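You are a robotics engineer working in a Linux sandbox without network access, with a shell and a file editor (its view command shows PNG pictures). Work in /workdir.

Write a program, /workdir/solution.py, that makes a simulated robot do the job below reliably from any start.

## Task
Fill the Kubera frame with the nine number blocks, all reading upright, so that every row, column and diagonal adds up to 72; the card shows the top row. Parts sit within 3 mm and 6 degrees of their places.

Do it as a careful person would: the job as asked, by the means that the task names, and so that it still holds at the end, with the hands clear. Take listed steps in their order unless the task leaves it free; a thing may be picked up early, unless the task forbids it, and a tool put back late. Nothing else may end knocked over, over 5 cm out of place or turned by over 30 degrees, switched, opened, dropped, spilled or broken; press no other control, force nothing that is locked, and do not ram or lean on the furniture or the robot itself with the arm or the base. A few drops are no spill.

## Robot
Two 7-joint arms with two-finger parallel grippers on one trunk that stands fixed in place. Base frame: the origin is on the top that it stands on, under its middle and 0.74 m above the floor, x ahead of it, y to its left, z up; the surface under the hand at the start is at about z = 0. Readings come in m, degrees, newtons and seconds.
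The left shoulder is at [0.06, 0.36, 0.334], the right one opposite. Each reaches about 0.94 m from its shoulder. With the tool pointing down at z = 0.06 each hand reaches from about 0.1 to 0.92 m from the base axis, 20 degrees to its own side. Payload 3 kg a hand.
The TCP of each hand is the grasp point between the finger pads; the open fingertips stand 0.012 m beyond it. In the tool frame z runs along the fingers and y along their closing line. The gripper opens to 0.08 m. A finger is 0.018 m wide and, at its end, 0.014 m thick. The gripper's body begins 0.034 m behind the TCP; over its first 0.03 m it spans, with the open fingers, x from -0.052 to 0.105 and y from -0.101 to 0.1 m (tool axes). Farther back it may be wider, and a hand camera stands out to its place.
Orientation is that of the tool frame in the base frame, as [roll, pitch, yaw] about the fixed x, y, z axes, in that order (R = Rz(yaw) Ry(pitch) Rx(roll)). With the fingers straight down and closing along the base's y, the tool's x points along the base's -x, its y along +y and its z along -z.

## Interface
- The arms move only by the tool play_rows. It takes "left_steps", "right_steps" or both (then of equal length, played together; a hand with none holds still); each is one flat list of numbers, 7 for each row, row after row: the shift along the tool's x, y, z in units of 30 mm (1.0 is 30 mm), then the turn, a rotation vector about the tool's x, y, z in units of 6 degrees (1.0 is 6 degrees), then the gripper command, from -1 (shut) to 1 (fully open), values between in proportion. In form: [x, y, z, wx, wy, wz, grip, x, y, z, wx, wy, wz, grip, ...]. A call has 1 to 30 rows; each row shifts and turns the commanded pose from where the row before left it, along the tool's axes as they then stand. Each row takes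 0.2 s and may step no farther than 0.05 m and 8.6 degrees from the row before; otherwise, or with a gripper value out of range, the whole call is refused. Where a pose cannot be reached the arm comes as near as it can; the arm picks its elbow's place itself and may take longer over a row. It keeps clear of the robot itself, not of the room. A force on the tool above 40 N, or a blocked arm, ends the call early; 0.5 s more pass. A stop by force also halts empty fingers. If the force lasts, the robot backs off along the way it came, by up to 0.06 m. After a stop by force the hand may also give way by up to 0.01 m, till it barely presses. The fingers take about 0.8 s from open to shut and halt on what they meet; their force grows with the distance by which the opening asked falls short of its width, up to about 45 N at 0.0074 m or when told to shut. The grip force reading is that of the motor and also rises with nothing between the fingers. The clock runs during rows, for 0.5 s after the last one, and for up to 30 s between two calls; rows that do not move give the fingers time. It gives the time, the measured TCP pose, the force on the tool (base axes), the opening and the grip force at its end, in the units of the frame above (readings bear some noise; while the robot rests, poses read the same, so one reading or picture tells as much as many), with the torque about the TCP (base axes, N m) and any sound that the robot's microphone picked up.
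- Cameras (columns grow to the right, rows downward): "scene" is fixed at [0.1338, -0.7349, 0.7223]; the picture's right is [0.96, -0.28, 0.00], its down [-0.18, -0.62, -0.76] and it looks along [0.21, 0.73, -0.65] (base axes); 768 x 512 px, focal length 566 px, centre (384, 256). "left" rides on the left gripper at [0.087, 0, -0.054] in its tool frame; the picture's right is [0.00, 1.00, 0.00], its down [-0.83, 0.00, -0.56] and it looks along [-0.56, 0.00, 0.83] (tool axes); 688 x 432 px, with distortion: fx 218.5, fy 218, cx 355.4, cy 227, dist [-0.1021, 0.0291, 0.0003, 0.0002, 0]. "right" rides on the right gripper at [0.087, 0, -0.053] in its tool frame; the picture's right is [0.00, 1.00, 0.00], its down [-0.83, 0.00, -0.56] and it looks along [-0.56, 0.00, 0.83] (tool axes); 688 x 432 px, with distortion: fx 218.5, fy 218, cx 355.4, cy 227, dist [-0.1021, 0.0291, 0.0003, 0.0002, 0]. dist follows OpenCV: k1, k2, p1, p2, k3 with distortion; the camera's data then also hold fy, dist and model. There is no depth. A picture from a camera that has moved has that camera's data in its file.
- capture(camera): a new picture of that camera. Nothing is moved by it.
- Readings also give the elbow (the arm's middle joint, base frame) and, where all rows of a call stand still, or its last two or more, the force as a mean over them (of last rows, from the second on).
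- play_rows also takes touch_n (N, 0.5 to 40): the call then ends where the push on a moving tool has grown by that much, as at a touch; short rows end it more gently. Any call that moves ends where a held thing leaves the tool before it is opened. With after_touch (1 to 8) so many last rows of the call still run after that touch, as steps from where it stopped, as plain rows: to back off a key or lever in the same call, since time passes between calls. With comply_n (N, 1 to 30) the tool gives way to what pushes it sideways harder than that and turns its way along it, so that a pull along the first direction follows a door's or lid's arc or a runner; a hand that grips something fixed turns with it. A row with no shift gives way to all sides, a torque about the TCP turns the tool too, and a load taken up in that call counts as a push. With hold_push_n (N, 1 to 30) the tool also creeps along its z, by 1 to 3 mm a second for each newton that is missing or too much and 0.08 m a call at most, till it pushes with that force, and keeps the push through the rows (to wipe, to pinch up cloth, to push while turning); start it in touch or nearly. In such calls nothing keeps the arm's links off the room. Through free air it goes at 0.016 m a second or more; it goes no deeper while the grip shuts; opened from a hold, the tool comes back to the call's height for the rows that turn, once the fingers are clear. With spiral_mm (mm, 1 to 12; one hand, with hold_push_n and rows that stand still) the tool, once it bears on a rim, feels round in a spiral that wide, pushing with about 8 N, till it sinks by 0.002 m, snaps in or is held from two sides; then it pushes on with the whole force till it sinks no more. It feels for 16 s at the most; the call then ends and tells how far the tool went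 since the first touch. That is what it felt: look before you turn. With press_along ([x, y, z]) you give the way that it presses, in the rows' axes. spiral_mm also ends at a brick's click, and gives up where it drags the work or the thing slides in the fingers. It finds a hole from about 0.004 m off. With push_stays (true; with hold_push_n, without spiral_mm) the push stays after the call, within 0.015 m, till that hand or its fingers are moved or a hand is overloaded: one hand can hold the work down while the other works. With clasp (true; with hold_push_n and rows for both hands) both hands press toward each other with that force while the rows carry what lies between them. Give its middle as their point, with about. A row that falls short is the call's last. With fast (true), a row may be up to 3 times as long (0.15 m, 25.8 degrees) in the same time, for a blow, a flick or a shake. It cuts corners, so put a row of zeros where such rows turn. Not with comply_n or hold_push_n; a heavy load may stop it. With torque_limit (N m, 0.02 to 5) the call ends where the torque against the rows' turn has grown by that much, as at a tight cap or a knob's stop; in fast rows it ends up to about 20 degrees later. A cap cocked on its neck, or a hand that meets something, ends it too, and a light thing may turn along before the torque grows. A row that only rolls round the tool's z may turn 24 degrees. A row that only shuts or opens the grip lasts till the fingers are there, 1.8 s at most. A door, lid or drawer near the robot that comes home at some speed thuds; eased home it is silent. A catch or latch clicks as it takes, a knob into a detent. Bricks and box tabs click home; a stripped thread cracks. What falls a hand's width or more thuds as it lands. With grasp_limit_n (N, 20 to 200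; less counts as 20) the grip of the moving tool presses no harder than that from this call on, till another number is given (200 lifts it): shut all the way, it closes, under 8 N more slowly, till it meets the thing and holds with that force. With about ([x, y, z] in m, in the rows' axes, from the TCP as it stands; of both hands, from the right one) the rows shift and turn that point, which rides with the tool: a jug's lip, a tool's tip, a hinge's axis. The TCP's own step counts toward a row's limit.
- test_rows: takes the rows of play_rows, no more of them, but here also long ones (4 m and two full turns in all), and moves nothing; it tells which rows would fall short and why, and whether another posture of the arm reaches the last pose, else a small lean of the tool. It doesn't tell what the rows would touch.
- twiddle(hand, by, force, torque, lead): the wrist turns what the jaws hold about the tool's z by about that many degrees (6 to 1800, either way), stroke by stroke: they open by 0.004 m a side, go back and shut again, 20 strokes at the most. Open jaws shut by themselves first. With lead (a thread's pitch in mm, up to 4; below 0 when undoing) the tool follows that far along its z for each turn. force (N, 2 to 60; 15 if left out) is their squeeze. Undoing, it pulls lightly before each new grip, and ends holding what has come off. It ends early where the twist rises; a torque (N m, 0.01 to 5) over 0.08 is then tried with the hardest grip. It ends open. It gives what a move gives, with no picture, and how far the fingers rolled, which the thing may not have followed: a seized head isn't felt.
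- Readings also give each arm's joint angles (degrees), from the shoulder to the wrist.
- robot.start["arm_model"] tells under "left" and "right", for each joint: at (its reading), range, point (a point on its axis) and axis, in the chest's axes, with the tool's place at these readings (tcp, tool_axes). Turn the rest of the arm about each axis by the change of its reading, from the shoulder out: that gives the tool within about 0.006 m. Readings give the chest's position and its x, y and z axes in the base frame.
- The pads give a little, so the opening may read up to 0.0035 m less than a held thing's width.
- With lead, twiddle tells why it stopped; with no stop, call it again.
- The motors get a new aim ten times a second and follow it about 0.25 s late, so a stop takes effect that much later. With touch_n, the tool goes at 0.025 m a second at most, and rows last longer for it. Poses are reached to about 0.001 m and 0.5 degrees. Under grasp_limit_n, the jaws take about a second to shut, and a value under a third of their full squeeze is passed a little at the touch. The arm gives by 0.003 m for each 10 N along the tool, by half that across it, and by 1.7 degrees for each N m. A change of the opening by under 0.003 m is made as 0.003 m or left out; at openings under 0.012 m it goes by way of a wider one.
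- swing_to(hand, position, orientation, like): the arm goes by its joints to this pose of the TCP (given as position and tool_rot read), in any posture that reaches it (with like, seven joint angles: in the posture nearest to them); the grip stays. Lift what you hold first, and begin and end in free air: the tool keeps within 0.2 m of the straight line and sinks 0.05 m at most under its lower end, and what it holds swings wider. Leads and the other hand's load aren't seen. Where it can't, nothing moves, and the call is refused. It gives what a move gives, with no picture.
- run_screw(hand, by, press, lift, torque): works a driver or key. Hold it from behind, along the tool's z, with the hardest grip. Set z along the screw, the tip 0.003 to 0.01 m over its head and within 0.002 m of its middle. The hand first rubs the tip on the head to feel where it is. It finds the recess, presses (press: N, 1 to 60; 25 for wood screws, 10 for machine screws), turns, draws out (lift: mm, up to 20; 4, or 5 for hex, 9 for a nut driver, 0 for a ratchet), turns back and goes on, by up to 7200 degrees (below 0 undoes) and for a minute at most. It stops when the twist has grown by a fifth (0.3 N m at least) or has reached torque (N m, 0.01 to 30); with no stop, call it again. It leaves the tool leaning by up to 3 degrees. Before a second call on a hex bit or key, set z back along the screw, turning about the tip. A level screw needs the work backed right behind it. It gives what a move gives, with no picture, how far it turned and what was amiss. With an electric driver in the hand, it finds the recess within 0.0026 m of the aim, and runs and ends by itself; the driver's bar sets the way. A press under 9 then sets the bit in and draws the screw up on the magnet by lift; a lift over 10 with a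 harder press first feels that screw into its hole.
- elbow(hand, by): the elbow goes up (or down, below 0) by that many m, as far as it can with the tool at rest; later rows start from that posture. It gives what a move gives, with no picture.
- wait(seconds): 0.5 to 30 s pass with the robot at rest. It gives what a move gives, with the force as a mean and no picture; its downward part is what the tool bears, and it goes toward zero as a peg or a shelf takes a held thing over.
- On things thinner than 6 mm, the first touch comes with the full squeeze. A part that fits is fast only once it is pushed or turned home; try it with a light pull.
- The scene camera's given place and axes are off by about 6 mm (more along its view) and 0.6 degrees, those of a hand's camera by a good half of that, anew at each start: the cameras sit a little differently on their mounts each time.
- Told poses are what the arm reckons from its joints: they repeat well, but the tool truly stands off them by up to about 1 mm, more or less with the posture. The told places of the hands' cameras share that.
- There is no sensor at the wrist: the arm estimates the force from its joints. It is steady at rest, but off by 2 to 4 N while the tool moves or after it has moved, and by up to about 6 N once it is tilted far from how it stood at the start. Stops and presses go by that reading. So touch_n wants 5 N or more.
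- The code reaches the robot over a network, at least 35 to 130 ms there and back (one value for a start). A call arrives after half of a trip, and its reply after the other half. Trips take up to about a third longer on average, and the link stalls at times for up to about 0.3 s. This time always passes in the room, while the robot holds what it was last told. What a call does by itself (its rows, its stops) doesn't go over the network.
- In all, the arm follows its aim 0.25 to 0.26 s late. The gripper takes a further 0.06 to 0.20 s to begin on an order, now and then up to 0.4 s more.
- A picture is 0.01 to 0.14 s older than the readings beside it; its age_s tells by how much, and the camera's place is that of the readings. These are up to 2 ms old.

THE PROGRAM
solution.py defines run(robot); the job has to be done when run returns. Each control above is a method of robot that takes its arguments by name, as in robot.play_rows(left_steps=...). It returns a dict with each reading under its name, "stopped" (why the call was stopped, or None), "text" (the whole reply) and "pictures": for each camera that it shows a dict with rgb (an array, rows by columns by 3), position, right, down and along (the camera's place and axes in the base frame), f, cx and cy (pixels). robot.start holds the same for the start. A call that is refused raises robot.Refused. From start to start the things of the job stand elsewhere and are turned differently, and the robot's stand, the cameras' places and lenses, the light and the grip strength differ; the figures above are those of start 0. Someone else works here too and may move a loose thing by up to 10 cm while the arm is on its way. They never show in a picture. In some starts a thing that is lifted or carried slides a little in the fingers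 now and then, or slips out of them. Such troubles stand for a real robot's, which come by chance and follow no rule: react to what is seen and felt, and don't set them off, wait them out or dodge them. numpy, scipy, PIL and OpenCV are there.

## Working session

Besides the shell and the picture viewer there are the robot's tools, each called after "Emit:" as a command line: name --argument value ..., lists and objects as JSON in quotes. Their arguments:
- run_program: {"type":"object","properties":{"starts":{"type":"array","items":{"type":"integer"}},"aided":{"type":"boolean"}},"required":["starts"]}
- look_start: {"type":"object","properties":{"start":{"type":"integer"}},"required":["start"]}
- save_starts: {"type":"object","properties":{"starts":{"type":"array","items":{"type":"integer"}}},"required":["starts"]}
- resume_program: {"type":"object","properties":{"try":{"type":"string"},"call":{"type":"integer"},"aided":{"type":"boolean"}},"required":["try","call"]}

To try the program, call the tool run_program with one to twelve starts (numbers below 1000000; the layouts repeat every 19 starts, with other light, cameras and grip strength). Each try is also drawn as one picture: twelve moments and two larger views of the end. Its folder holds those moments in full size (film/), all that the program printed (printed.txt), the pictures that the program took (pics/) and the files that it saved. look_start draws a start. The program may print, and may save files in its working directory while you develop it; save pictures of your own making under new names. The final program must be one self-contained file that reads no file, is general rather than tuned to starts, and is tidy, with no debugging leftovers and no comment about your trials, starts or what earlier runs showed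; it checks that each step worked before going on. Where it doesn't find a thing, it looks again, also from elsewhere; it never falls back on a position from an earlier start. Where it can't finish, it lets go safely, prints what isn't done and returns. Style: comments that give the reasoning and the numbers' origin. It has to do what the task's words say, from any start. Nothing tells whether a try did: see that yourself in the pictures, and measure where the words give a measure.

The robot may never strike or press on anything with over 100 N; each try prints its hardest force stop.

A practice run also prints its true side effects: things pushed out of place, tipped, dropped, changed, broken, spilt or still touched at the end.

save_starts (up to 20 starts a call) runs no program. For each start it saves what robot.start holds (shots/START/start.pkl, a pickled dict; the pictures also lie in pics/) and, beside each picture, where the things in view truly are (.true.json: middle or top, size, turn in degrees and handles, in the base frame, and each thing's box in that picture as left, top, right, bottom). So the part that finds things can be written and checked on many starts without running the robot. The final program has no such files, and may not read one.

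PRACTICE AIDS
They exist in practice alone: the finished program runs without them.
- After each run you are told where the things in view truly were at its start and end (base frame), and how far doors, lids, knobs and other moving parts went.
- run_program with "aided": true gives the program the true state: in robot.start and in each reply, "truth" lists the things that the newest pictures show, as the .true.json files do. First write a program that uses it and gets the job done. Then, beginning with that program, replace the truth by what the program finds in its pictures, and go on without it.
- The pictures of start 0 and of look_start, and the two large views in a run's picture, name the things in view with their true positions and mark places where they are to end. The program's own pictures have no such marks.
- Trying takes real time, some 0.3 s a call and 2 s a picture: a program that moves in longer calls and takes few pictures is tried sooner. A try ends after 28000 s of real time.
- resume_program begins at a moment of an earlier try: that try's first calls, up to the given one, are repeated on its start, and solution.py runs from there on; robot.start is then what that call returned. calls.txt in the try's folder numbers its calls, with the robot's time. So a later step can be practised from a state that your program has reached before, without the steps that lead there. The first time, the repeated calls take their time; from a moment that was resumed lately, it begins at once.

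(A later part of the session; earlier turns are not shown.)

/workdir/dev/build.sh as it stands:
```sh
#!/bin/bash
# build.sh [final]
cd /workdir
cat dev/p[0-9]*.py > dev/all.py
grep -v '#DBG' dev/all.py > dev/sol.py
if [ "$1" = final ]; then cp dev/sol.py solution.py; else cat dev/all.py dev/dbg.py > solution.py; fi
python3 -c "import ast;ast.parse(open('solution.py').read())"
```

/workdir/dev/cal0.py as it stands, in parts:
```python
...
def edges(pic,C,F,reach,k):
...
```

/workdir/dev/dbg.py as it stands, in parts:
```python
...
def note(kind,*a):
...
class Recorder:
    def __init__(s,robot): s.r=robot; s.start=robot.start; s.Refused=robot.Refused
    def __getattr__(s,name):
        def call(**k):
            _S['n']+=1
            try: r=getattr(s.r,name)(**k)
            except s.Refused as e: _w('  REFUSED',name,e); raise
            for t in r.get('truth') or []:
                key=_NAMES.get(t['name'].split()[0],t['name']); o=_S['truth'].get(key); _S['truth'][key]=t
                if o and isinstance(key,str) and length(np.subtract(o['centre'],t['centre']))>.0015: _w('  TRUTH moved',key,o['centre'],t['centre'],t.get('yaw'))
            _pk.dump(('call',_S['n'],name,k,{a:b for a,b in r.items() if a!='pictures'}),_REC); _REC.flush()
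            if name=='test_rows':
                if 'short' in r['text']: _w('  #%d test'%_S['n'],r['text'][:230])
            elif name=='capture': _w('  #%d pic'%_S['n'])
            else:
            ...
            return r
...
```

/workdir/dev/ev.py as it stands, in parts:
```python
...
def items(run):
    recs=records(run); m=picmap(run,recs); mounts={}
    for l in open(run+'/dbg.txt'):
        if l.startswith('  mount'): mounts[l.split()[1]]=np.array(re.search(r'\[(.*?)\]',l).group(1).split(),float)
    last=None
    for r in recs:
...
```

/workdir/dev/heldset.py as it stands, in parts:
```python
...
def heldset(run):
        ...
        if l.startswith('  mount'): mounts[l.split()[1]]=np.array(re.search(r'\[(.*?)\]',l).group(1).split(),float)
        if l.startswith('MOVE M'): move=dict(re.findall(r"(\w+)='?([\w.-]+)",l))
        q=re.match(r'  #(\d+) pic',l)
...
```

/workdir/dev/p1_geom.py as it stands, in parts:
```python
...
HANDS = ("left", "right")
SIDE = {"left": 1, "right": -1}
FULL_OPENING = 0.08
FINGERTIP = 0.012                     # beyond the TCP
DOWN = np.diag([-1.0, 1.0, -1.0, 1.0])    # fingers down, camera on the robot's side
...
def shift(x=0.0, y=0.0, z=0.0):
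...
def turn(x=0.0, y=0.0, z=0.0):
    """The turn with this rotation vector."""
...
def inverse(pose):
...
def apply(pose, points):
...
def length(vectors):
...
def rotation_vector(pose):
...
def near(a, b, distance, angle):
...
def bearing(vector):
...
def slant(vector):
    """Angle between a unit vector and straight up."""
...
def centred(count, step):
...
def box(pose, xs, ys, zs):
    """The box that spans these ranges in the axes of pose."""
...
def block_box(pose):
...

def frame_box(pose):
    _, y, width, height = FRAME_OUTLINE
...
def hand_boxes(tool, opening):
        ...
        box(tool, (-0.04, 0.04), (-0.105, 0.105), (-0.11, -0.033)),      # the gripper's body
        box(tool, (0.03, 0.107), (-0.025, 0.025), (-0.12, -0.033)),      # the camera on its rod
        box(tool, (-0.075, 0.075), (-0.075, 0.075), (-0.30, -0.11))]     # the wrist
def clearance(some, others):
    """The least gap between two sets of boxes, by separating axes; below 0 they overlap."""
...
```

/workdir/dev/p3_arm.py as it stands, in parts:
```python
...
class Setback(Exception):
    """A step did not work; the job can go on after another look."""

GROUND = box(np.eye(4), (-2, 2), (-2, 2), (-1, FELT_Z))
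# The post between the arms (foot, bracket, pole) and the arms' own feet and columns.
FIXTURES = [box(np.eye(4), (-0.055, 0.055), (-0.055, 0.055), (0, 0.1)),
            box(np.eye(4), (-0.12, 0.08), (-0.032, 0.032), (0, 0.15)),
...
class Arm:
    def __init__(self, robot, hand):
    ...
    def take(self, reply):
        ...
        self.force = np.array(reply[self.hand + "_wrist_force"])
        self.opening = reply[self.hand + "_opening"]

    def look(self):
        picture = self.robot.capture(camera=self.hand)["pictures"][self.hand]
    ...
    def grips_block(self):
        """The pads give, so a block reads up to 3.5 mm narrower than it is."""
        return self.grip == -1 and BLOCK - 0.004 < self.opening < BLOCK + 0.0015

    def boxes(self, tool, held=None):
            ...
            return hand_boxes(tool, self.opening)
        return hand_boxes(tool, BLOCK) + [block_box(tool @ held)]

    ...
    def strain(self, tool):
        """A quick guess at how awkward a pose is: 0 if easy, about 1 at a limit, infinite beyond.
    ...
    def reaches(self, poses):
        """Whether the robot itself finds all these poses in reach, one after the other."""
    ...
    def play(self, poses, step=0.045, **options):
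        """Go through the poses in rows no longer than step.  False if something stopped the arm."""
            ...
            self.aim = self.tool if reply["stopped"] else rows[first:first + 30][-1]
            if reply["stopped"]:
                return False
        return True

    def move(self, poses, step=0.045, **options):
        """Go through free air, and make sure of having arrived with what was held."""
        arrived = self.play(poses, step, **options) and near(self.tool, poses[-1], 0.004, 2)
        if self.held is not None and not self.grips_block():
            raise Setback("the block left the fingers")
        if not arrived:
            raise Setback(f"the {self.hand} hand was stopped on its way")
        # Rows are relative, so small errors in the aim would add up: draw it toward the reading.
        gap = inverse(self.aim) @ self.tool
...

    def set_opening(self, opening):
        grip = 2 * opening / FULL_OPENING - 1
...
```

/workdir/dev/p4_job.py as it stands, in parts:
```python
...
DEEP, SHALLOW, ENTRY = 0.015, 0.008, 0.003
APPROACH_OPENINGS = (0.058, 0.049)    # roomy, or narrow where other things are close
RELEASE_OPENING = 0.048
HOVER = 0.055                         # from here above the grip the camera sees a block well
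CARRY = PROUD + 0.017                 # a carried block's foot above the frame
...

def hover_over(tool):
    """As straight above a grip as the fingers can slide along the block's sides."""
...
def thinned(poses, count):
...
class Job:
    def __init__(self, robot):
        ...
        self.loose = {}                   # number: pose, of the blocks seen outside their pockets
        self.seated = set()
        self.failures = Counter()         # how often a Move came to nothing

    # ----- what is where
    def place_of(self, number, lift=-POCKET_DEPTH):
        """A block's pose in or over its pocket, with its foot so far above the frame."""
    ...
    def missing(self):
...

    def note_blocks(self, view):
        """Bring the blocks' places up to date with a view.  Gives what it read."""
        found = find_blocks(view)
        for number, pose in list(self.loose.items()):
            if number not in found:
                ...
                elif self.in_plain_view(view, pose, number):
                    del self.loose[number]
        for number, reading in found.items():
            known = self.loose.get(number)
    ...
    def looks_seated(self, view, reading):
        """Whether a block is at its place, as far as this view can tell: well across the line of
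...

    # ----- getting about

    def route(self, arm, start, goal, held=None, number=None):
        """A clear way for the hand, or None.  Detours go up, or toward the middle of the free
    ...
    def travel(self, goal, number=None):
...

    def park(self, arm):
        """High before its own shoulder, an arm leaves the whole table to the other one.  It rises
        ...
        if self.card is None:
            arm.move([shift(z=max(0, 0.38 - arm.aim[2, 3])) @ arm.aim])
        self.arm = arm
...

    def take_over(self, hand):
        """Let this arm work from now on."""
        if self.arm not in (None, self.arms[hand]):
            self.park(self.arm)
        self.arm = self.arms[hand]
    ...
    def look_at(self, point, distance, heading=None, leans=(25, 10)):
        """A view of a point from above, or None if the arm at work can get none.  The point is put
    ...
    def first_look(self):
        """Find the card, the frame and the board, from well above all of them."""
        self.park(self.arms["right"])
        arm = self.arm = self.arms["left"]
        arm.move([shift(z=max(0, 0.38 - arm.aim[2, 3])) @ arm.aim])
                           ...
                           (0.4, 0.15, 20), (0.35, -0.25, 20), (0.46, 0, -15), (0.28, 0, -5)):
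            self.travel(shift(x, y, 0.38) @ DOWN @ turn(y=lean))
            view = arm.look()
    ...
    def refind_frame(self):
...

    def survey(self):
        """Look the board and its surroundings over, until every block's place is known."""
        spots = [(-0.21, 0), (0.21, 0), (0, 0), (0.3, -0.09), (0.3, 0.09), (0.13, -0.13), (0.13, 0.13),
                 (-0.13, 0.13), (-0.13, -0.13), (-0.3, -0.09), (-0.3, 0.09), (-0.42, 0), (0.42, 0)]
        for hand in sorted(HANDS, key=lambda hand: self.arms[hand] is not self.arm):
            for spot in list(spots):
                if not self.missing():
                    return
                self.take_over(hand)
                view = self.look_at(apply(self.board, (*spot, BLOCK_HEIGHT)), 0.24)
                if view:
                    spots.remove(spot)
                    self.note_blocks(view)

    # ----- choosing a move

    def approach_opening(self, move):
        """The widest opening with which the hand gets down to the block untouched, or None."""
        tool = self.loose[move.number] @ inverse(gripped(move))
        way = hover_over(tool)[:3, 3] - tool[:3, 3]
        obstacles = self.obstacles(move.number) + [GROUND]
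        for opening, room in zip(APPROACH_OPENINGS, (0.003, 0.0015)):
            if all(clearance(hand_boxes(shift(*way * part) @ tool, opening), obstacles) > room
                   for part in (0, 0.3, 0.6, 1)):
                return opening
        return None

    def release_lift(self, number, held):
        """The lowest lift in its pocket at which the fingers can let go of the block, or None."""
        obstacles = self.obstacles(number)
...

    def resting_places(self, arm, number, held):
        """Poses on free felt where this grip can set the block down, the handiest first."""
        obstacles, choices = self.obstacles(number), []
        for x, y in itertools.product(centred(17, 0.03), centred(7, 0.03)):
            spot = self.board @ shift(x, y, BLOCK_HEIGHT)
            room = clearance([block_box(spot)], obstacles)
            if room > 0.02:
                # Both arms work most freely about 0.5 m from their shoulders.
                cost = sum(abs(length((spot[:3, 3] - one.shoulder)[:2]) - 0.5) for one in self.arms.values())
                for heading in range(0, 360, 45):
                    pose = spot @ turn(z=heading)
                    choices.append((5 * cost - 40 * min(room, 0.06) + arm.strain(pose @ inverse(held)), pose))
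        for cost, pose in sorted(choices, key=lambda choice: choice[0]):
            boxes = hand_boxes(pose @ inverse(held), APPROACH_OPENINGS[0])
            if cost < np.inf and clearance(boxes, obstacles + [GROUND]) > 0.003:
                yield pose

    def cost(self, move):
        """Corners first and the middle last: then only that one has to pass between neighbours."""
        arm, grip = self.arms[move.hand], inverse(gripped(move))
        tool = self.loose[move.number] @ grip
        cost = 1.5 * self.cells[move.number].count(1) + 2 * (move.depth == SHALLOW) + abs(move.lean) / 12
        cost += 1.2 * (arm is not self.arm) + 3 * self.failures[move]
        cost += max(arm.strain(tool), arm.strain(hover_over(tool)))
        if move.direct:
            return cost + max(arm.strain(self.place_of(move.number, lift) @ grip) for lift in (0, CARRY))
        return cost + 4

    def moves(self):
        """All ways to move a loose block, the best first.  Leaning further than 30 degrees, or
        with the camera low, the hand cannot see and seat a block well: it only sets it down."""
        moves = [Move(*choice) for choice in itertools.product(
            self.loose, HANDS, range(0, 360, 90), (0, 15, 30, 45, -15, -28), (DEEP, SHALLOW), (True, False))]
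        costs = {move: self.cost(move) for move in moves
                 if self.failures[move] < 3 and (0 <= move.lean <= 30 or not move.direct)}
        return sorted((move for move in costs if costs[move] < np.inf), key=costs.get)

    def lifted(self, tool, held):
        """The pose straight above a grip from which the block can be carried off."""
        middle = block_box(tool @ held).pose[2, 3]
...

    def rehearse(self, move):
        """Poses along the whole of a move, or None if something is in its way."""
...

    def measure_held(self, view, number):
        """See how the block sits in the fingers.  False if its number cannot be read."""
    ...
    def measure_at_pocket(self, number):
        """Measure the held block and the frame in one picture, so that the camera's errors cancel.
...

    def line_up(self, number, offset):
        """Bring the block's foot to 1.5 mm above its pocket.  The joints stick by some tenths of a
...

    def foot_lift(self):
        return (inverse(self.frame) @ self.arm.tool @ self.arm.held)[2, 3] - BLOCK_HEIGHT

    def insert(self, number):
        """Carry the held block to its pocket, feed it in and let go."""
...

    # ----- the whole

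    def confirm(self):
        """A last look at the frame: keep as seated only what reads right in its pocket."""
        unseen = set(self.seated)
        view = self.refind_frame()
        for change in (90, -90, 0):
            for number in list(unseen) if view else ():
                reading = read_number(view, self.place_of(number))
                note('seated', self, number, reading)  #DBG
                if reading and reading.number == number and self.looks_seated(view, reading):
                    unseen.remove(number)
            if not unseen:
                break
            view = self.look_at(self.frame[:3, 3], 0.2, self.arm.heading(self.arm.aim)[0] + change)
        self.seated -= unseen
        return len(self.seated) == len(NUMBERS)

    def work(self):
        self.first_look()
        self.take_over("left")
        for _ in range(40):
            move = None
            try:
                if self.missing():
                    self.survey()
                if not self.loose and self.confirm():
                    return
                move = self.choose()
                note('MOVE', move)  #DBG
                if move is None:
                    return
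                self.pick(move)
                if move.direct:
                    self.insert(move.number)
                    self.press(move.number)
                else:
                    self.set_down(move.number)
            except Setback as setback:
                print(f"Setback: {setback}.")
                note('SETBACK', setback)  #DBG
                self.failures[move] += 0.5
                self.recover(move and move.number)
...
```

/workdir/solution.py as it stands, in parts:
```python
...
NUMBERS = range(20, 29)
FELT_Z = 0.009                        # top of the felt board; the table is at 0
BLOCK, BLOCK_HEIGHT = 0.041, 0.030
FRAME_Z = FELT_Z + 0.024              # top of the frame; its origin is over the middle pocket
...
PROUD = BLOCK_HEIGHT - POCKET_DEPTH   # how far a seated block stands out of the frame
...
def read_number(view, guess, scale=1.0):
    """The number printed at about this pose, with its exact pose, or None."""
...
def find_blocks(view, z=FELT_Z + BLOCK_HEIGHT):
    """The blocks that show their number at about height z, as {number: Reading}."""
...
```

```bash
cd /workdir; python3 - <<'E'
p='dev/p4_job.py'; s=open(p).read()
def rep(a,b,cnt=1):
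    global s
    assert a in s,a
    s=s.replace(a,b) if cnt==0 else s.replace(a,b,cnt)
def between(a,b,new):
    global s
    i=s.index(a); j=s.index(b,i) if b else len(s)
    s=s[:i]+new+s[j:]
between('APPROACH_OPENINGS =','def hover_over','''PROBE = 0.0045                        # this deep, a block has surely passed the pocket's rim
FINGER_GAPS = (0.0085, 0.004)         # beside a block on the way down: roomy, or else narrow
RELEASE_OPENING = 0.048
HOVER = 0.055                         # from here above the grip the camera sees a block well
CARRY = PROUD + 0.017                 # a carried block's foot above the frame
TOUCH = 8                             # N; the force reading wanders by up to 4 N in motion
# The tool may lean about its closing line; above 0 the camera rises.  Only with the first leans can
# it see and seat a block well.  Beyond the last ones, camera or gripper would meet the table.
SEATING_LEANS = (0, 15, 30)
ALL_LEANS = SEATING_LEANS + (-15, 40, 46, -28, 52)
TIPPING = 25                          # a block may be let go on its edge, tilted this much

# A direct move takes a block to its pocket, any other to a better place on the felt.  The side is
# the hand's turn about the print's normal; halfway between the faces it grips across two edges.
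Move = namedtuple("Move", "number hand side lean depth direct")


def grip_pose(move, block):
    """The tool's pose for a move's grip.  It leans round the middle of the pads (8 mm from the
    tips, which are 18 mm wide): from the print's normal in a direct move, else from the vertical."""
    middle = block_box(block).pose @ turn(z=move.side)
    if not move.direct:
        middle = middle @ turn(y=bearing(middle[2, [2, 0]]))
    lean = np.radians(move.lean)
    pads = BLOCK_HEIGHT / 2 - move.depth + 0.008 * np.cos(lean) + 0.009 * abs(np.sin(lean))
    return middle @ shift(z=pads) @ DOWN @ turn(y=move.lean) @ shift(z=0.008 - FINGERTIP)


def setting_down(held):
    """The tool's pose, up to place and heading, that puts a held block on the felt with its number
    as far up as the hand can turn it; None if the block would be left too far from lying flat."""
    def tool_at(lean):
        pose, half = block_box(DOWN @ turn(y=lean) @ held)
        return shift(*(0, 0, FELT_Z + np.abs(pose[2, :3]) @ half) - pose[:3, 3]) @ DOWN @ turn(y=lean)
    tools = map(tool_at, range(min(ALL_LEANS), max(ALL_LEANS) + 1))
    for tool in sorted(tools, key=lambda tool: -(tool @ held)[2, 2]):
        flatness = np.abs((tool @ held)[2, :3]).max()
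        if flatness > np.cos(np.radians(TIPPING)) and clearance(hand_boxes(tool, FULL_OPENING), [GROUND]) > 0.003:
            return tool
    return None


''')
rep('''        self.seated = set()
''','''        self.seated = set()
        self.lost = {}                    # number: last known position, till it was searched for
''')
rep('''    def note_blocks(self, view):
        """Bring the blocks' places up to date with a view.  Gives what it read."""
        found = find_blocks(view)
''','''    def lose(self, number, pose):
        self.lost[number] = pose[:3, 3]
        self.loose.pop(number, None)
        self.seated.discard(number)

    def note_blocks(self, view, z=FELT_Z + BLOCK_HEIGHT):
        """Bring the blocks' places up to date with a view.  Gives what it read."""
        found = find_blocks(view, z)
''')
rep('''                    del self.loose[number]
        for number, reading''','''                    self.lose(number, pose)
        for number, reading''')
between('    def park(self','    def take_over','''    def park(self):
        """High before its own shoulder, an arm leaves the whole table to the other one."""
        arm = self.arm
        arm.set_opening(FULL_OPENING)
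        if self.card is None:
            arm.move([shift(z=max(0, OVERVIEW_Z - arm.aim[2, 3])) @ arm.aim])
        self.travel(shift(0.42, 0.44 * SIDE[arm.hand], 0.66) @ DOWN)
        arm.straighten()
        self.arm = None

''')
rep("self.park(self.arm)","self.park()")
rep('''        self.park(self.arms["right"])
''','''        self.arm = self.arms["right"]
        self.park()
''')
rep("max(0, 0.38 - arm","max(0, OVERVIEW_Z - arm"); rep("shift(x, y, 0.38)","shift(x, y, OVERVIEW_Z)")
rep("HOVER = 0.055 ","OVERVIEW_Z = 0.38                     # well above the card's top at 0.27 m\nHOVER = 0.055 ")
between('    def survey','    # ----- choosing','''    def survey(self):
        """Look where blocks were lost, then over the board and round it, till all are found."""
        spots = [position for number, position in self.lost.items() if number in self.missing()]
        spots += [apply(self.board, (x, y, 0)) for x, y in (
            (-0.21, 0), (0.21, 0), (0.2, 0.13), (-0.2, 0.13), (0.2, -0.13), (-0.2, -0.13), (0, 0),
            (0.33, 0), (-0.33, 0), (0, 0.15), (0, -0.15), (0.44, 0), (-0.44, 0))]
        for hand in sorted(HANDS, key=lambda hand: self.arms[hand] is not self.arm):
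            unseen = []
            for spot in spots:
                if self.missing():
                    self.take_over(hand)
                    view = self.look_at(np.array([*spot[:2], FELT_Z + BLOCK_HEIGHT]), 0.24)
                    if view is None:
                        unseen.append(spot)
                        continue
                    self.note_blocks(view)
                    if self.missing() & set(self.lost):
                        self.note_blocks(view, FRAME_Z + BLOCK_HEIGHT + PROUD / 2)
            spots = unseen
        self.lost.clear()

''')
between('    def approach_opening','    def release_lift','''    def approach_opening(self, move):
        """The widest opening with which the hand gets down to the block untouched, or None."""
        tool = grip_pose(move, self.loose[move.number])
        way = hover_over(tool)[:3, 3] - tool[:3, 3]
        obstacles = self.obstacles(move.number) + [GROUND]
        for gap, room in zip(FINGER_GAPS, (0.003, 0.0015)):
            opening = breadth(inverse(tool) @ self.loose[move.number]) + 2 * gap
            if all(clearance(hand_boxes(shift(*way * part) @ tool, opening), obstacles) > room
                   for part in (0, 0.3, 0.6, 1)):
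                return opening
        return None

''')
between('    def resting_places','    def lifted','''    def resting_places(self, arm, number, held):
        """Poses of the tool that set the held block down on free felt, the handiest first."""
        obstacles, choices, posture = self.obstacles(number), [], setting_down(held)
        if posture is None:
            return
        for x, y in itertools.product(centred(16, 0.03), centred(7, 0.03)):
            spot = self.board @ shift(x, y, BLOCK_HEIGHT)
            room = clearance([block_box(spot)], obstacles)
            if room > 0.02:
                # Both arms work most freely about 0.5 m from their shoulders.
                cost = sum(abs(length((spot[:3, 3] - one.shoulder)[:2]) - 0.5) for one in self.arms.values())
                for heading in range(0, 360, 45):
                    tool = shift(*spot[:2, 3]) @ turn(z=heading) @ posture
                    choices.append((5 * cost - 40 * min(room, 0.06) + arm.strain(tool), tool))
        for cost, tool in sorted(choices, key=lambda choice: choice[0]):
            if cost < np.inf and clearance(hand_boxes(tool, FULL_OPENING), obstacles) > 0.004:
                yield tool

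    def cost(self, move):
        """Corners first and the middle last: then only that one has to pass between neighbours."""
        arm, block = self.arms[move.hand], self.loose[move.number]
        tool = grip_pose(move, block)
        if self.failures[move] >= 3 or abs(tool[2, 1]) > 0.6 or slant(-tool[:3, 2]) > 60:
            return np.inf
        cost = 1.5 * self.cells[move.number].count(1) + 2 * (move.depth == SHALLOW) + abs(move.lean) / 12
        cost += 1.2 * (arm is not self.arm) + 3 * self.failures[move] + 3 * (move.side % 90 != 0)
        cost += max(arm.strain(tool), arm.strain(hover_over(tool)))
        if not move.direct:
            return cost + 4
        return cost + max(arm.strain(self.place_of(move.number, lift) @ inverse(block) @ tool) for lift in (0, CARRY))

    def moves(self):
        """All ways to move a loose block, the best first."""
        moves = [Move(*choice, direct) for direct, step, leans in ((True, 90, SEATING_LEANS), (False, 45, ALL_LEANS))
                 for choice in itertools.product(self.loose, HANDS, range(0, 360, step), leans, (DEEP, SHALLOW))]
        costs = {move: self.cost(move) for move in moves}
        return sorted((move for move in moves if costs[move] < np.inf), key=costs.get)

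''')
between('    def rehearse','    def measure_held','''    def rehearsals(self, move):
        """Poses along the whole of a move, for each of a few ends to which nothing is in its way."""
        arm, number = self.arms[move.hand], move.number
        first = grip_pose(move, self.loose[number])
        held = inverse(first) @ self.loose[number]
        if self.approach_opening(move) is None:
            return
        if move.direct:
            lift = self.release_lift(number, held)
            ends = [] if lift is None else [self.place_of(number, lift) @ inverse(held)]
        else:
            ends = itertools.islice(self.resting_places(arm, number, held), 0, 12, 3)
        for last in ends:
            there = self.route(arm, arm.aim, hover_over(first))
            across = self.route(arm, self.lifted(first, held), self.lifted(last, held), held, number)
            if there and across:
                yield thinned(there, 12) + [first], [self.lifted(first, held)] + thinned(across, 12) + [last]

    def choose(self):
        """The best move that is clear and in reach, with its arm made ready; None if there is none."""
        for move in self.moves():
            arm = self.arms[move.hand]
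            if any(self.rehearsals(move)):
                self.take_over(move.hand)
                for fetch, carry in self.rehearsals(move):
                    if arm.reaches(fetch + carry):
                        return move
                    if not arm.reaches(fetch):
                        break
                self.failures[move] += 1
        return None

    # ----- handling a block

    def pick(self, move):
        """Grip the block and lift it.  It is looked at afresh, since it may have been moved."""
        arm, number = self.arm, move.number
        expected = self.loose[number]
        self.travel(hover_over(grip_pose(move, expected)))
        arm.set_opening(BLOCK + 2 * FINGER_GAPS[0])
        if number not in self.note_blocks(arm.look()):
            self.lose(number, expected)
        if number not in self.loose or not near(expected, self.loose[number], 0.025, 12):
            raise Setback(f"block {number} is not where it was")
        opening = self.approach_opening(move)
        if opening is None:
            raise Setback(f"there is no room to grip block {number} that way")
        block = self.loose[number]
        tool = grip_pose(move, block)
        self.lose(number, block)
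        arm.set_opening(opening)
        arm.move([hover_over(tool), tool], 0.005, touch_n=TOUCH)
        arm.set_opening(0)
        arm.held = inverse(tool) @ block
        if not arm.grips_block():
            raise Setback(f"the fingers did not close on block {number}")
        self.measure_held(arm.look(), number)
        arm.move([self.lifted(tool, arm.held)], 0.015)

''')
between('    def line_up','    def foot_lift','''    def bring_over_pocket(self, number):
        """Carry the block to 6 mm above its pocket and measure it there."""
        arm = self.arm
        for _ in range(3):
            self.travel(self.place_of(number, CARRY) @ inverse(arm.held))
            if self.measure_at_pocket(number):
                if self.release_lift(number, arm.held) is None:
                    raise Setback(f"block {number} cannot be seated from this grip")
                down = [self.place_of(number, lift) @ inverse(arm.held) for lift in (CARRY - 0.005, 0.006)]
                if arm.play(down, 0.005, touch_n=TOUCH) and self.measure_at_pocket(number):
                    return
                arm.move([self.lifted(arm.aim, arm.held)], 0.015)
            self.refind_frame()
        raise Setback(f"block {number} could not be brought to its pocket")

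    def line_up(self, number, offset):
        """Bring the block's foot to 1.5 mm above its pocket; False if it touches something.  The
        joints stick by some tenths of a mm, so each correction ends in the same plain descent."""
        arm = self.arm
        aim = goal = self.place_of(number, 0.0015) @ shift(*offset) @ inverse(arm.held)
        for gain in (0.7, 0.5, 0.4, 0.4):
            if not arm.play([shift(z=0.004) @ aim, aim], 0.002, touch_n=TOUCH):
                return False
            error = inverse(goal @ arm.held) @ arm.tool @ arm.held
            sideways = apply(error, (0, 0, -BLOCK_HEIGHT))[:2]
            note('lineup', sideways * 1000, rotation_vector(error))  #DBG
            if np.abs(sideways).max() < 0.0003 and abs(rotation_vector(error)[2]) < 0.4:
                break
            miss = inverse(arm.tool) @ goal
            aim = aim @ shift(*miss[:3, 3] * gain) @ turn(*rotation_vector(miss) * gain)
        return True

''')
between('    def insert','    # ----- the whole','''    def feed_in(self, number):
        """Lower the block till it can be let go.  False if it came down on the rim instead."""
        arm, lift = self.arm, self.release_lift(number, self.arm.held)
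        if lift is None:
            raise Setback(f"block {number} cannot be seated from this grip")
        arm.play([shift(z=min(lift, -PROBE) - self.foot_lift()) @ arm.aim], 0.001, touch_n=6)
        note('entry', lift, self.foot_lift() * 1000, arm.force)  #DBG
        # On the rim the block may also have given way in the fingers, so look before letting go.
        if self.foot_lift() > -0.6 * PROBE or not self.measure_held(arm.look(), number):
            return False
        if self.foot_lift() > -0.55 * PROBE or slant((arm.tool @ arm.held)[:3, 2]) > 3:
            return False
        if self.foot_lift() < lift - 0.0003:
            arm.play([shift(z=lift - self.foot_lift()) @ arm.aim])
        return True

    def insert(self, number):
        """Put the held block into its pocket.  If it lands on the rim, measure anew; if that shows
        nothing amiss, try 0.6 mm to each side, a little more than the pocket's play."""
        arm = self.arm
        offsets = sorted(itertools.product((0, -0.0006, 0.0006), repeat=2), key=length)
        self.bring_over_pocket(number)
        for _ in range(len(offsets)):
            tried = self.place_of(number) @ inverse(arm.held)
            if self.line_up(number, offsets[0]) and self.feed_in(number):
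                self.let_go(RELEASE_OPENING, 0.032)
                self.lose(number, self.place_of(number))
                return
            arm.move([shift(z=max(0.003, 0.006 - self.foot_lift())) @ arm.aim], 0.003)
            if not self.measure_at_pocket(number):
                arm.move([self.lifted(arm.aim, arm.held)], 0.015)
                self.bring_over_pocket(number)
            if near(tried, self.place_of(number) @ inverse(arm.held), 0.0008, 1):
                offsets.pop(0)
        raise Setback(f"block {number} does not enter its pocket")

    def let_go(self, opening, rise):
        arm = self.arm
        arm.held = None
        arm.set_opening(opening)
        way = hover_over(arm.aim)[:3, 3] - arm.aim[:3, 3]
        arm.move([shift(*way * rise / HOVER) @ arm.aim], 0.012)

    def press(self, number):
        """Press the block down with the shut fingers, as the card asks.  It counts as seated if
        they find it at the right height and it then reads right."""
        arm = self.arm
        arm.set_opening(0)
        top = self.place_of(number)[:3, 3]
        tips = [apply(arm.aim, (x, 0, FINGERTIP)) for x in (-0.009, 0.009)]
        contact = np.mean(tips, 0) if slant(-arm.aim[:3, 2]) < 5 else min(tips, key=lambda tip: tip[2])
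        tool = shift(*(top - contact)) @ arm.aim
        if arm.play([shift(z=0.014) @ tool, shift(z=0.002) @ tool], 0.003, touch_n=TOUCH):
            arm.play([shift(z=-0.0035) @ tool], 0.0007, touch_n=TOUCH)
        height = arm.tool[2, 3] - tool[2, 3]
        note('press', height * 1000, arm.force)  #DBG
        arm.move([shift(z=0.045) @ tool], 0.02)
        if height > 0.0015 or not self.reads_seated(arm.look(), number):
            raise Setback(f"block {number} is not seated")
        self.seated.add(number)

    def set_down(self, number):
        """Put the held block on free felt, and see how it has come to lie."""
        arm = self.arm
        for tool in itertools.islice(self.resting_places(arm, number, arm.held), 60):
            poses = self.route(arm, arm.aim, self.lifted(tool, arm.held), arm.held)
            if poses and arm.reaches(thinned(poses, 20) + [tool]):
                arm.move(poses)
                self.lower_and_let_go(number)
                self.note_blocks(arm.look())
                return
        raise Setback(f"there is no free place for block {number}")

    def lower_and_let_go(self, number):
        """Lower the held block till it touches, slowly for the last 10 mm, and open."""
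        arm = self.arm
        self.measure_held(arm.look(), number)
        gap = clearance([block_box(arm.tool @ arm.held)], [GROUND])
        if arm.play([shift(z=min(0, 0.01 - gap)) @ arm.aim], 0.004, touch_n=TOUCH):
            arm.play([shift(z=-0.0125) @ arm.aim], 0.0012, touch_n=6)
        self.lose(number, arm.tool @ arm.held)
        self.let_go(min(FULL_OPENING, arm.opening + 2 * FINGER_GAPS[0]), HOVER)

    def recover(self, number):
        """After a setback: get the hand up and empty."""
        arm = self.arm
        arm.aim = arm.tool
        if arm.grips_block():
            arm.move([self.lifted(arm.aim, arm.held)], 0.015)
            self.set_down(number)
            return
        if arm.held is not None:
            self.lose(number, arm.tool @ arm.held)
        opening = min(FULL_OPENING, arm.opening + 0.008) if arm.opening > 0.005 else 0
        self.let_go(opening, max(0.01, 0.11 - arm.aim[2, 3]))
        arm.set_opening(FULL_OPENING)

''')
rep('''    # ----- getting about
''','''    def reads_seated(self, view, number):
        reading = read_number(view, self.place_of(number))
        note('seated', self, number, reading)  #DBG
        return reading and reading.number == number and self.looks_seated(view, reading)

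    # ----- getting about
''')
between('    def confirm',None,'''    def confirm(self):
        """A last look at the frame: keep as seated only what reads right in its pocket."""
        unseen = set(self.seated)
        view = self.refind_frame()
        for change in (0, 90, -90):
            if change and unseen:
                view = self.look_at(self.frame[:3, 3], 0.2, self.arm.heading(self.arm.aim)[0] + change)
            unseen = {number for number in unseen if not (view and self.reads_seated(view, number))}
        for number in unseen:
            self.lose(number, self.place_of(number))
        return not unseen

    def work(self):
        """One block a round, with rounds to spare for setbacks and for blocks that need two grips."""
        self.first_look()
        move, upset, fresh_starts = None, False, 3
        for _ in range(45):
            try:
                if upset and self.arm:
                    self.recover(move and move.number)
                move, upset = None, False
                if len(self.seated) == len(NUMBERS) and self.confirm():
                    return
                if self.missing() & set(self.lost):
                    self.survey()
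                move = self.choose()
                note('MOVE', move)  #DBG
                if move:
                    self.pick(move)
                    if move.direct:
                        self.insert(move.number)
                        self.press(move.number)
                    else:
                        self.set_down(move.number)
                elif fresh_starts:
                    fresh_starts -= 1
                    self.start_afresh()
                else:
                    raise GiveUp("the other blocks cannot be found or reached")
            except Setback as setback:
                print(f"Setback: {setback}.")
                note('SETBACK', setback)  #DBG
                self.failures[move] += 0.5
                upset = True
        raise GiveUp("there were too many setbacks")

    def start_afresh(self):
        """Forget the loose blocks and look for them all."""
        if self.arm.calibrated:
            self.park()
        self.take_over("left")
        if self.seated or self.loose:
            self.refind_frame()
        self.loose.clear()
        self.failures.clear()
        self.survey()

    def withdraw(self):
        """End with the hands empty and clear of everything."""
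        if self.arm:
            self.arm.aim = self.arm.tool
            if self.arm.grips_block():
                self.lower_and_let_go(None)
            self.arm.held = None
            self.park()


def run(robot):
    robot = Recorder(robot)  #DBG
    job = Job(robot)
    for step in (job.work, job.withdraw):
        try:
            step()
        except (GiveUp, Setback, robot.Refused) as trouble:
            print(f"Cannot go on: {trouble}.")
    undone = sorted(set(NUMBERS) - job.seated)
    print(f"Not done: blocks {undone} are not in their pockets." if undone else "The square is complete.")
''')
open(p,'w').write(s)

p='dev/p3_arm.py'; s=open(p).read()
rep('''

GROUND =''','''

class GiveUp(Exception):
    """The job cannot be finished."""


GROUND =''')
rep('''        return self.grip == -1 and BLOCK - 0.004 < self.opening < BLOCK + 0.0015''','''        return self.held is not None and -0.0045 < self.opening - breadth(self.held) < 0.0015''')
rep("hand_boxes(tool, BLOCK) +","hand_boxes(tool, breadth(held)) +")
rep('''            if reply["stopped"]:
                return False
''','''            if self.held is not None and not self.grips_block():
                raise Setback("the block left the fingers")
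            if reply["stopped"]:
                return False
''')
rep('''        """Go through free air, and make sure of having arrived with what was held."""
        arrived = self.play(poses, step, **options) and near(self.tool, poses[-1], 0.004, 2)
        if self.held is not None and not self.grips_block():
            raise Setback("the block left the fingers")
        if not arrived:
''','''        """Go through free air, and make sure of having arrived."""
        if not (self.play(poses, step, **options) and near(self.tool, poses[-1], 0.004, 2)):
''')
rep('''    def set_opening''','''    def straighten(self):
        """The elbow drifts sideways as the arm works.  High in free air, bring it back upright."""
        if abs(self.joints[2]) > 30:
            angles = Rotation.from_matrix(self.tool[:3, :3]).as_euler("xyz", degrees=True)
            try:
                self.take(self.robot.swing_to(hand=self.hand, position=self.tool[:3, 3].tolist(),
                                              orientation=angles.tolist(), like=[0, -25, 0, 92, 0, 112, 0]))
            except self.robot.Refused:
                return
            self.aim = self.tool

    def set_opening''')
rep('''        self.opening = reply[self.hand + "_opening"]
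''','''        self.opening = reply[self.hand + "_opening"]
        self.joints = reply[self.hand + "_joint angles"]
''')
open(p,'w').write(s)

p='dev/p1_geom.py'; s=open(p).read()
rep('''def frame_box''','''def breadth(held):
    """How wide a block is along the closing line, given its pose in the tool's axes."""
    return np.abs(held[1, :3]) @ (BLOCK, BLOCK, BLOCK_HEIGHT)


def frame_box''')
rep("box(tool, (0.03, 0.107), (-0.025, 0.025), (-0.12, -0.033)),      #","box(tool, (-0.053, 0.107), (-0.025, 0.025), (-0.12, -0.033)),    #")
open(p,'w').write(s)

p='dev/dbg.py'; s=open(p).read()
rep("    def __init__(s,robot): s.r=robot; s.start=robot.start; s.Refused=robot.Refused\n","""    def __init__(s,robot):
        s.r=robot; s.start=dict(robot.start); s.Refused=robot.Refused
        if not s.start.get('pictures') or 'left' not in s.start['pictures'] or 'right' not in s.start['pictures']: s.start['pictures']={h:s.capture(camera=h)['pictures'][h] for h in HANDS}
        _pk.dump(('cams',{h:Arm(s,h).camera_on_tool for h in HANDS}),_REC)
""")
rep("if o and isinstance(key,str) and","if o and (isinstance(key,str) or t['centre'][2]<.03 and o['centre'][2]<.03 and length(np.subtract(o['centre'],t['centre']))>.006) and")
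open(p,'w').write(s)
E
bash dev/build.sh; python3 -m pyflakes solution.py 2>&1 | head
cat > dev/rep.py <<'E'
"""summary of runs: rep.py prefix [-v]"""
import sys,glob,re
for run in sorted(glob.glob(f'/workdir/runs/{sys.argv[1]}*'),key=lambda r:(r.split('_')[0],int(re.findall(r'\d+',r)[-1]))):
    try: L=open(run+'/dbg.txt').read().split('\n')
    except OSError: continue
    out=[];n=0
    for l in L:
        q=re.match(r' +#(\d+)',l)
        if q: n=int(q.group(1))
        if l.startswith('MOVE M'):
            m=dict(re.findall(r"(\w+)='?([\w.-]+)",l)); out.append(f" {m['number']}{m['hand'][0]}"+(f"L{m['lean']}" if m['lean']!='0' else '')+('s' if m['depth']!='0.015' else '')+('' if m['direct']=='True' else f"(relay{m['side']})"))
        elif l.startswith('MOVE N'): out.append(' None')
        elif l.startswith('  entry'): out.append('.' if float(l.split()[2])<-2.7 else 'x')
        elif l.startswith('SETBACK'): out.append(f' [#{n} {l[8:]}]')
        elif 'TRUTH moved' in l: out.append(f' <#{n} moved {l.split("moved ")[1].split(" [")[0]}>')
        elif ' test ' in l: out.append('?')
        elif 'REFUSED' in l: out.append(' REFUSED')
        elif 'NOTE' in l and 'changed by as much' not in l: out.append(' {'+l.strip()[:110]+'}')
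    s=re.sub(r'\?{3,}',lambda m:f'?{len(m.group(0))}',''.join(out))
    print(run.split('/')[-1],s,'=>',open(run+'/printed.txt').read().strip().split('\n')[-1][:70])
E
```

```text
python3.13: No module named pyflakes
```

Emit:
run_program --starts '[13,18,2,12,15,17]' --aided true

```text
start 13: the program ran to its end; ended at 462 s after 294 calls; force stops 0; side effects: none; picture: runs/009_start13/film.png
truly, at the start (base frame, m): kubera frame middle [0.335, -0.185, 0.021], turned -90.0 degrees; red number block middle [0.363, -0.411, 0.024], turned -54.0 degrees; white number block middle [0.269, -0.002, 0.024], turned 178.0 degrees; green number block middle [0.417, -0.33, 0.024], turned 173.0 degrees; blue number block middle [0.439, 0.027, 0.024], turned -68.0 degrees; yellow number block middle [0.188, -0.399, 0.02], turned 168.0 degrees; purple number block middle [0.337, -0.008, 0.024], turned 96.0 degrees; orange number block middle [0.456, -0.411, 0.024], turned -8.0 degrees; black number block middle [0.198, 0.072, 0.022], turned -138.0 degrees; pink number block middle [0.419, -0.04, 0.024], turned -102.0 degrees; number square card middle [0.61, -0.132, 0.133], turned -89.0 degrees; grey felt board middle [0.335, -0.185, 0.005], turned -90.0 degrees
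truly, at the end (base frame, m): kubera frame middle [0.335, -0.185, 0.021], turned -90.0 degrees; red number block middle [0.38, -0.128, 0.036], turned -90.0 degrees; white number block middle [0.379, -0.185, 0.036], turned -90.0 degrees; green number block middle [0.379, -0.242, 0.036], turned -90.0 degrees; blue number block middle [0.323, -0.128, 0.036], turned -90.0 degrees; yellow number block middle [0.323, -0.185, 0.036], turned -90.0 degrees; purple number block middle [0.322, -0.242, 0.036], turned -90.0 degrees; orange number block middle [0.265, -0.128, 0.036], turned -90.0 degrees; black number block middle [0.266, -0.185, 0.036], turned -90.0 degrees; pink number block middle [0.265, -0.242, 0.036], turned -90.0 degrees
The square is complete.

start 18: the program ran to its end; ended at 705 s after 452 calls; force stops 0; side effects: none; picture: runs/009_start18/film.png
truly, at the start (base frame, m): kubera frame middle [0.374, -0.074, 0.021], turned 88.0 degrees; red number block middle [0.366, -0.312, 0.024], turned -68.0 degrees; white number block middle [0.253, 0.114, 0.024], turned 133.0 degrees; green number block middle [0.351, -0.246, 0.024], turned -88.0 degrees; blue number block middle [0.417, 0.137, 0.024], turned 82.0 degrees; yellow number block middle [0.209, -0.376, 0.02], turned 133.0 degrees; purple number block middle [0.351, 0.091, 0.024], turned -41.0 degrees; orange number block middle [0.454, -0.312, 0.024], turned -58.0 degrees; black number block middle [0.332, 0.169, 0.024], turned 153.0 degrees; pink number block middle [0.419, 0.06, 0.024], turned -102.0 degrees; number square card middle [0.603, -0.101, 0.133], turned -90.0 degrees; grey felt board middle [0.335, -0.085, 0.005], turned -90.0 degrees
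truly, at the end (base frame, m): kubera frame middle [0.374, -0.074, 0.021], turned 88.0 degrees; red number block middle [0.328, -0.129, 0.036], turned 88.0 degrees; white number block middle [0.329, -0.072, 0.036], turned 89.0 degrees; green number block middle [0.331, -0.015, 0.036], turned 89.0 degrees; blue number block middle [0.385, -0.131, 0.036], turned 88.0 degrees; yellow number block middle [0.387, -0.074, 0.036], turned 89.0 degrees; purple number block middle [0.388, -0.017, 0.036], turned 88.0 degrees; orange number block middle [0.442, -0.132, 0.036], turned 88.0 degrees; black number block middle [0.443, -0.076, 0.036], turned 88.0 degrees; pink number block middle [0.444, -0.019, 0.036], turned 88.0 degrees
Setback: the block left the fingers.
Setback: there is no room to grip block 25 that way.
Setback: the block left the fingers.
Setback: the block left the fingers.
Setback: block 21 cannot be read in the fingers.
Setback: block 21 cannot be seated from this grip.
Setback: block 23 cannot be seated from this grip.
Cannot go on: the left hand was stopped on its way.
The square is complete.

start 2: the program ran to its end; ended at 578 s after 374 calls; force stops 0; side effects: none; picture: runs/009_start2/film.png
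truly, at the start (base frame, m): kubera frame middle [0.326, -0.188, 0.021], turned -90.0 degrees; red number block middle [0.394, -0.41, 0.024], turned -69.0 degrees; white number block middle [0.215, 0.033, 0.024], turned 81.0 degrees; green number block middle [0.408, -0.333, 0.024], turned 173.0 degrees; blue number block middle [0.36, 0.026, 0.024], turned 158.0 degrees; yellow number block middle [0.196, -0.475, 0.021], turned 42.0 degrees; purple number block middle [0.446, 0.03, 0.024], turned 42.0 degrees; orange number block middle [0.335, -0.325, 0.024], turned -60.0 degrees; black number block middle [0.364, 0.103, 0.019], turned 85.0 degrees; pink number block middle [0.43, -0.054, 0.024], turned 13.0 degrees; number square card middle [0.582, -0.228, 0.133], turned -92.0 degrees; grey felt board middle [0.326, -0.188, 0.005], turned -90.0 degrees
truly, at the end (base frame, m): kubera frame middle [0.326, -0.188, 0.021], turned -90.0 degrees; red number block middle [0.371, -0.131, 0.036], turned -90.0 degrees; white number block middle [0.371, -0.187, 0.036], turned -90.0 degrees; green number block middle [0.37, -0.245, 0.036], turned -90.0 degrees; blue number block middle [0.314, -0.131, 0.036], turned -90.0 degrees; yellow number block middle [0.314, -0.188, 0.036], turned -90.0 degrees; purple number block middle [0.314, -0.245, 0.036], turned -90.0 degrees; orange number block middle [0.257, -0.131, 0.036], turned -89.0 degrees; black number block middle [0.257, -0.188, 0.036], turned -90.0 degrees; pink number block middle [0.257, -0.245, 0.036], turned -90.0 degrees
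Setback: block 26 cannot be read in the fingers.
Setback: the left hand was stopped on its way.
Setback: block 24 cannot be seated from this grip.
The square is complete.

start 12: the program ran to its end; ended at 544 s after 344 calls; force stops 0; side effects: none; picture: runs/009_start12/film.png
truly, at the start (base frame, m): kubera frame middle [0.27, -0.107, 0.021], turned -90.0 degrees; red number block middle [0.387, -0.315, 0.024], turned -55.0 degrees; white number block middle [0.165, 0.118, 0.024], turned -72.0 degrees; green number block middle [0.369, -0.244, 0.024], turned 174.0 degrees; blue number block middle [0.364, 0.123, 0.024], turned 83.0 degrees; yellow number block middle [0.185, -0.285, 0.024], turned 69.0 degrees; purple number block middle [0.265, 0.058, 0.024], turned 149.0 degrees; orange number block middle [0.272, -0.297, 0.024], turned 96.0 degrees; black number block middle [0.422, 0.214, 0.015], turned 132.0 degrees; pink number block middle [0.351, 0.059, 0.024], turned 92.0 degrees; number square card middle [0.543, -0.165, 0.133], turned -93.0 degrees; grey felt board middle [0.285, -0.1, 0.005], turned -89.0 degrees
truly, at the end (base frame, m): kubera frame middle [0.27, -0.107, 0.021], turned -90.0 degrees; red number block middle [0.315, -0.051, 0.036], turned -90.0 degrees; white number block middle [0.315, -0.107, 0.036], turned -90.0 degrees; green number block middle [0.315, -0.165, 0.036], turned -90.0 degrees; blue number block middle [0.258, -0.05, 0.036], turned -90.0 degrees; yellow number block middle [0.258, -0.107, 0.036], turned -90.0 degrees; purple number block middle [0.258, -0.164, 0.036], turned -90.0 degrees; orange number block middle [0.2, -0.05, 0.036], turned -90.0 degrees; black number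 block middle [0.201, -0.107, 0.036], turned -89.0 degrees; pink number block middle [0.201, -0.165, 0.036], turned -90.0 degrees
Setback: the block left the fingers.
Setback: the block left the fingers.
Setback: block 24 cannot be seated from this grip.
The square is complete.

start 15: the program ran to its end; ended at 787 s after 428 calls; force stops 0; side effects: none; picture: runs/009_start15/film.png
truly, at the start (base frame, m): kubera frame middle [0.237, 0.001, 0.021], turned -89.0 degrees; red number block middle [0.347, -0.142, 0.024], turned -168.0 degrees; white number block middle [0.152, 0.145, 0.024], turned -83.0 degrees; green number block middle [0.269, -0.13, 0.024], turned -16.0 degrees; blue number block middle [0.268, 0.219, 0.024], turned -1.0 degrees; yellow number block middle [0.162, -0.144, 0.024], turned 0.0 degrees; purple number block middle [0.236, 0.146, 0.024], turned -169.0 degrees; orange number block middle [0.348, -0.211, 0.024], turned -49.0 degrees; black number block middle [0.16, 0.211, 0.024], turned 160.0 degrees; pink number block middle [0.318, 0.148, 0.024], turned -101.0 degrees; number square card middle [0.509, 0.113, 0.133], turned -89.0 degrees; door lever middle [0.672, 0.861, 0.281], turned to -0.0 degrees (shut 0.0, open 40.0)
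truly, at the end (base frame, m): kubera frame middle [0.237, 0.001, 0.021], turned -89.0 degrees; red number block middle [0.281, 0.059, 0.036], turned -89.0 degrees; white number block middle [0.282, 0.002, 0.036], turned -88.0 degrees; green number block middle [0.282, -0.055, 0.036], turned -89.0 degrees; blue number block middle [0.223, 0.058, 0.036], turned -89.0 degrees; yellow number block middle [0.224, 0.002, 0.036], turned -89.0 degrees; purple number block middle [0.225, -0.056, 0.036], turned -89.0 degrees; orange number block middle [0.167, 0.057, 0.036], turned -89.0 degrees; black number block middle [0.296, -0.124, 0.03], turned 110.0 degrees; pink number block middle [0.169, -0.057, 0.036], turned -89.0 degrees
truly, parts that move: door lever turns from 0 (shut) to 40 (open) degrees: -0 at the start, -0 to -0 on the way, -0 at the end
Setback: there is no clear way.
Setback: the block left the fingers.
Setback: the block left the fingers.
Cannot go on: the other blocks cannot be found or reached.
Not done: blocks [28] are not in their pockets.

start 17: the program ran to its end; ended at 389 s after 260 calls; force stops 0; side effects: none; picture: runs/009_start17/film.png
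truly, at the start (base frame, m): kubera frame middle [0.285, -0.185, 0.021], turned -90.0 degrees; red number block middle [0.285, -0.407, 0.024], turned -6.0 degrees; white number block middle [0.136, 0.009, 0.019], turned 89.0 degrees; green number block middle [0.361, -0.359, 0.024], turned 64.0 degrees; blue number block middle [0.349, 0.035, 0.024], turned 58.0 degrees; yellow number block middle [0.368, -0.425, 0.024], turned -75.0 degrees; purple number block middle [0.271, 0.01, 0.024], turned -109.0 degrees; orange number block middle [0.281, -0.344, 0.024], turned -169.0 degrees; black number block middle [0.263, 0.098, 0.021], turned 80.0 degrees; pink number block middle [0.354, -0.045, 0.024], turned -43.0 degrees; number square card middle [0.545, -0.133, 0.133], turned -93.0 degrees; grey felt board middle [0.285, -0.185, 0.005], turned -90.0 degrees
truly, at the end (base frame, m): kubera frame middle [0.285, -0.185, 0.021], turned -90.0 degrees; red number block middle [0.33, -0.129, 0.036], turned -90.0 degrees; white number block middle [0.348, 0.042, 0.024], turned -90.0 degrees; green number block middle [0.33, -0.242, 0.036], turned -90.0 degrees; blue number block middle [0.273, -0.128, 0.036], turned -90.0 degrees; yellow number block middle [0.368, -0.425, 0.024], turned -75.0 degrees; purple number block middle [0.273, -0.242, 0.036], turned -90.0 degrees; orange number block middle [0.216, -0.128, 0.036], turned -90.0 degrees; black number block middle [0.216, -0.185, 0.036], turned -90.0 degrees; pink number block middle [0.216, -0.242, 0.036], turned -90.0 degrees; number square card middle [0.545, -0.133, 0.133], turned -93.0 degrees; grey felt board middle [0.285, -0.185, 0.005], turned -90.0 degrees
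Setback: the left hand was stopped on its way.
Setback: the left hand was stopped on its way.
Setback: the left hand was stopped on its way.
Setback: the left hand was stopped on its way.
Setback: the left hand was stopped on its way.
Setback: the left hand was stopped on its way.
Setback: the left hand was stopped on its way.
Setback: the left hand was stopped on its way.
Setback: the left hand was stopped on its way.
Setback: the left hand was stopped on its way.
Setback: the left hand was stopped on its way.
Setback: the left hand was stopped on its way.
Setback: the left hand was stopped on its way.
Setback: the left hand was stopped on its way.
Setback: the left hand was stopped on its way.
Setback: the left hand was stopped on its way.
Setback: the left hand was stopped on its way.
Setback: the left hand was stopped on its way.
Setback: the left hand was stopped on its way.
Setback: the left hand was stopped on its way.
Setback: the left hand was stopped on its way.
Setback: the left hand was stopped on its way.
Setback: the left hand was stopped on its way.
Setback: the left hand was stopped on its way.
Setback: the left hand was stopped on its way.
Setback: the left hand was stopped on its way.
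Setback: the left hand was stopped on its way.
Setback: the left hand was stopped on its way.
Setback: the left hand was stopped on its way.
Setback: the left hand was stopped on its way.
Setback: the left hand was stopped on its way.
Setback: the left hand was stopped on its way.
Setback: the left hand was stopped on its way.
Setback: the left hand was stopped on its way.
Setback: the left hand was stopped on its way.
Setback: the left hand was stopped on its way.
Cannot go on: there were too many setbacks.
Cannot go on: the left hand was stopped on its way.
Not done: blocks [20, 24] are not in their pockets.
```

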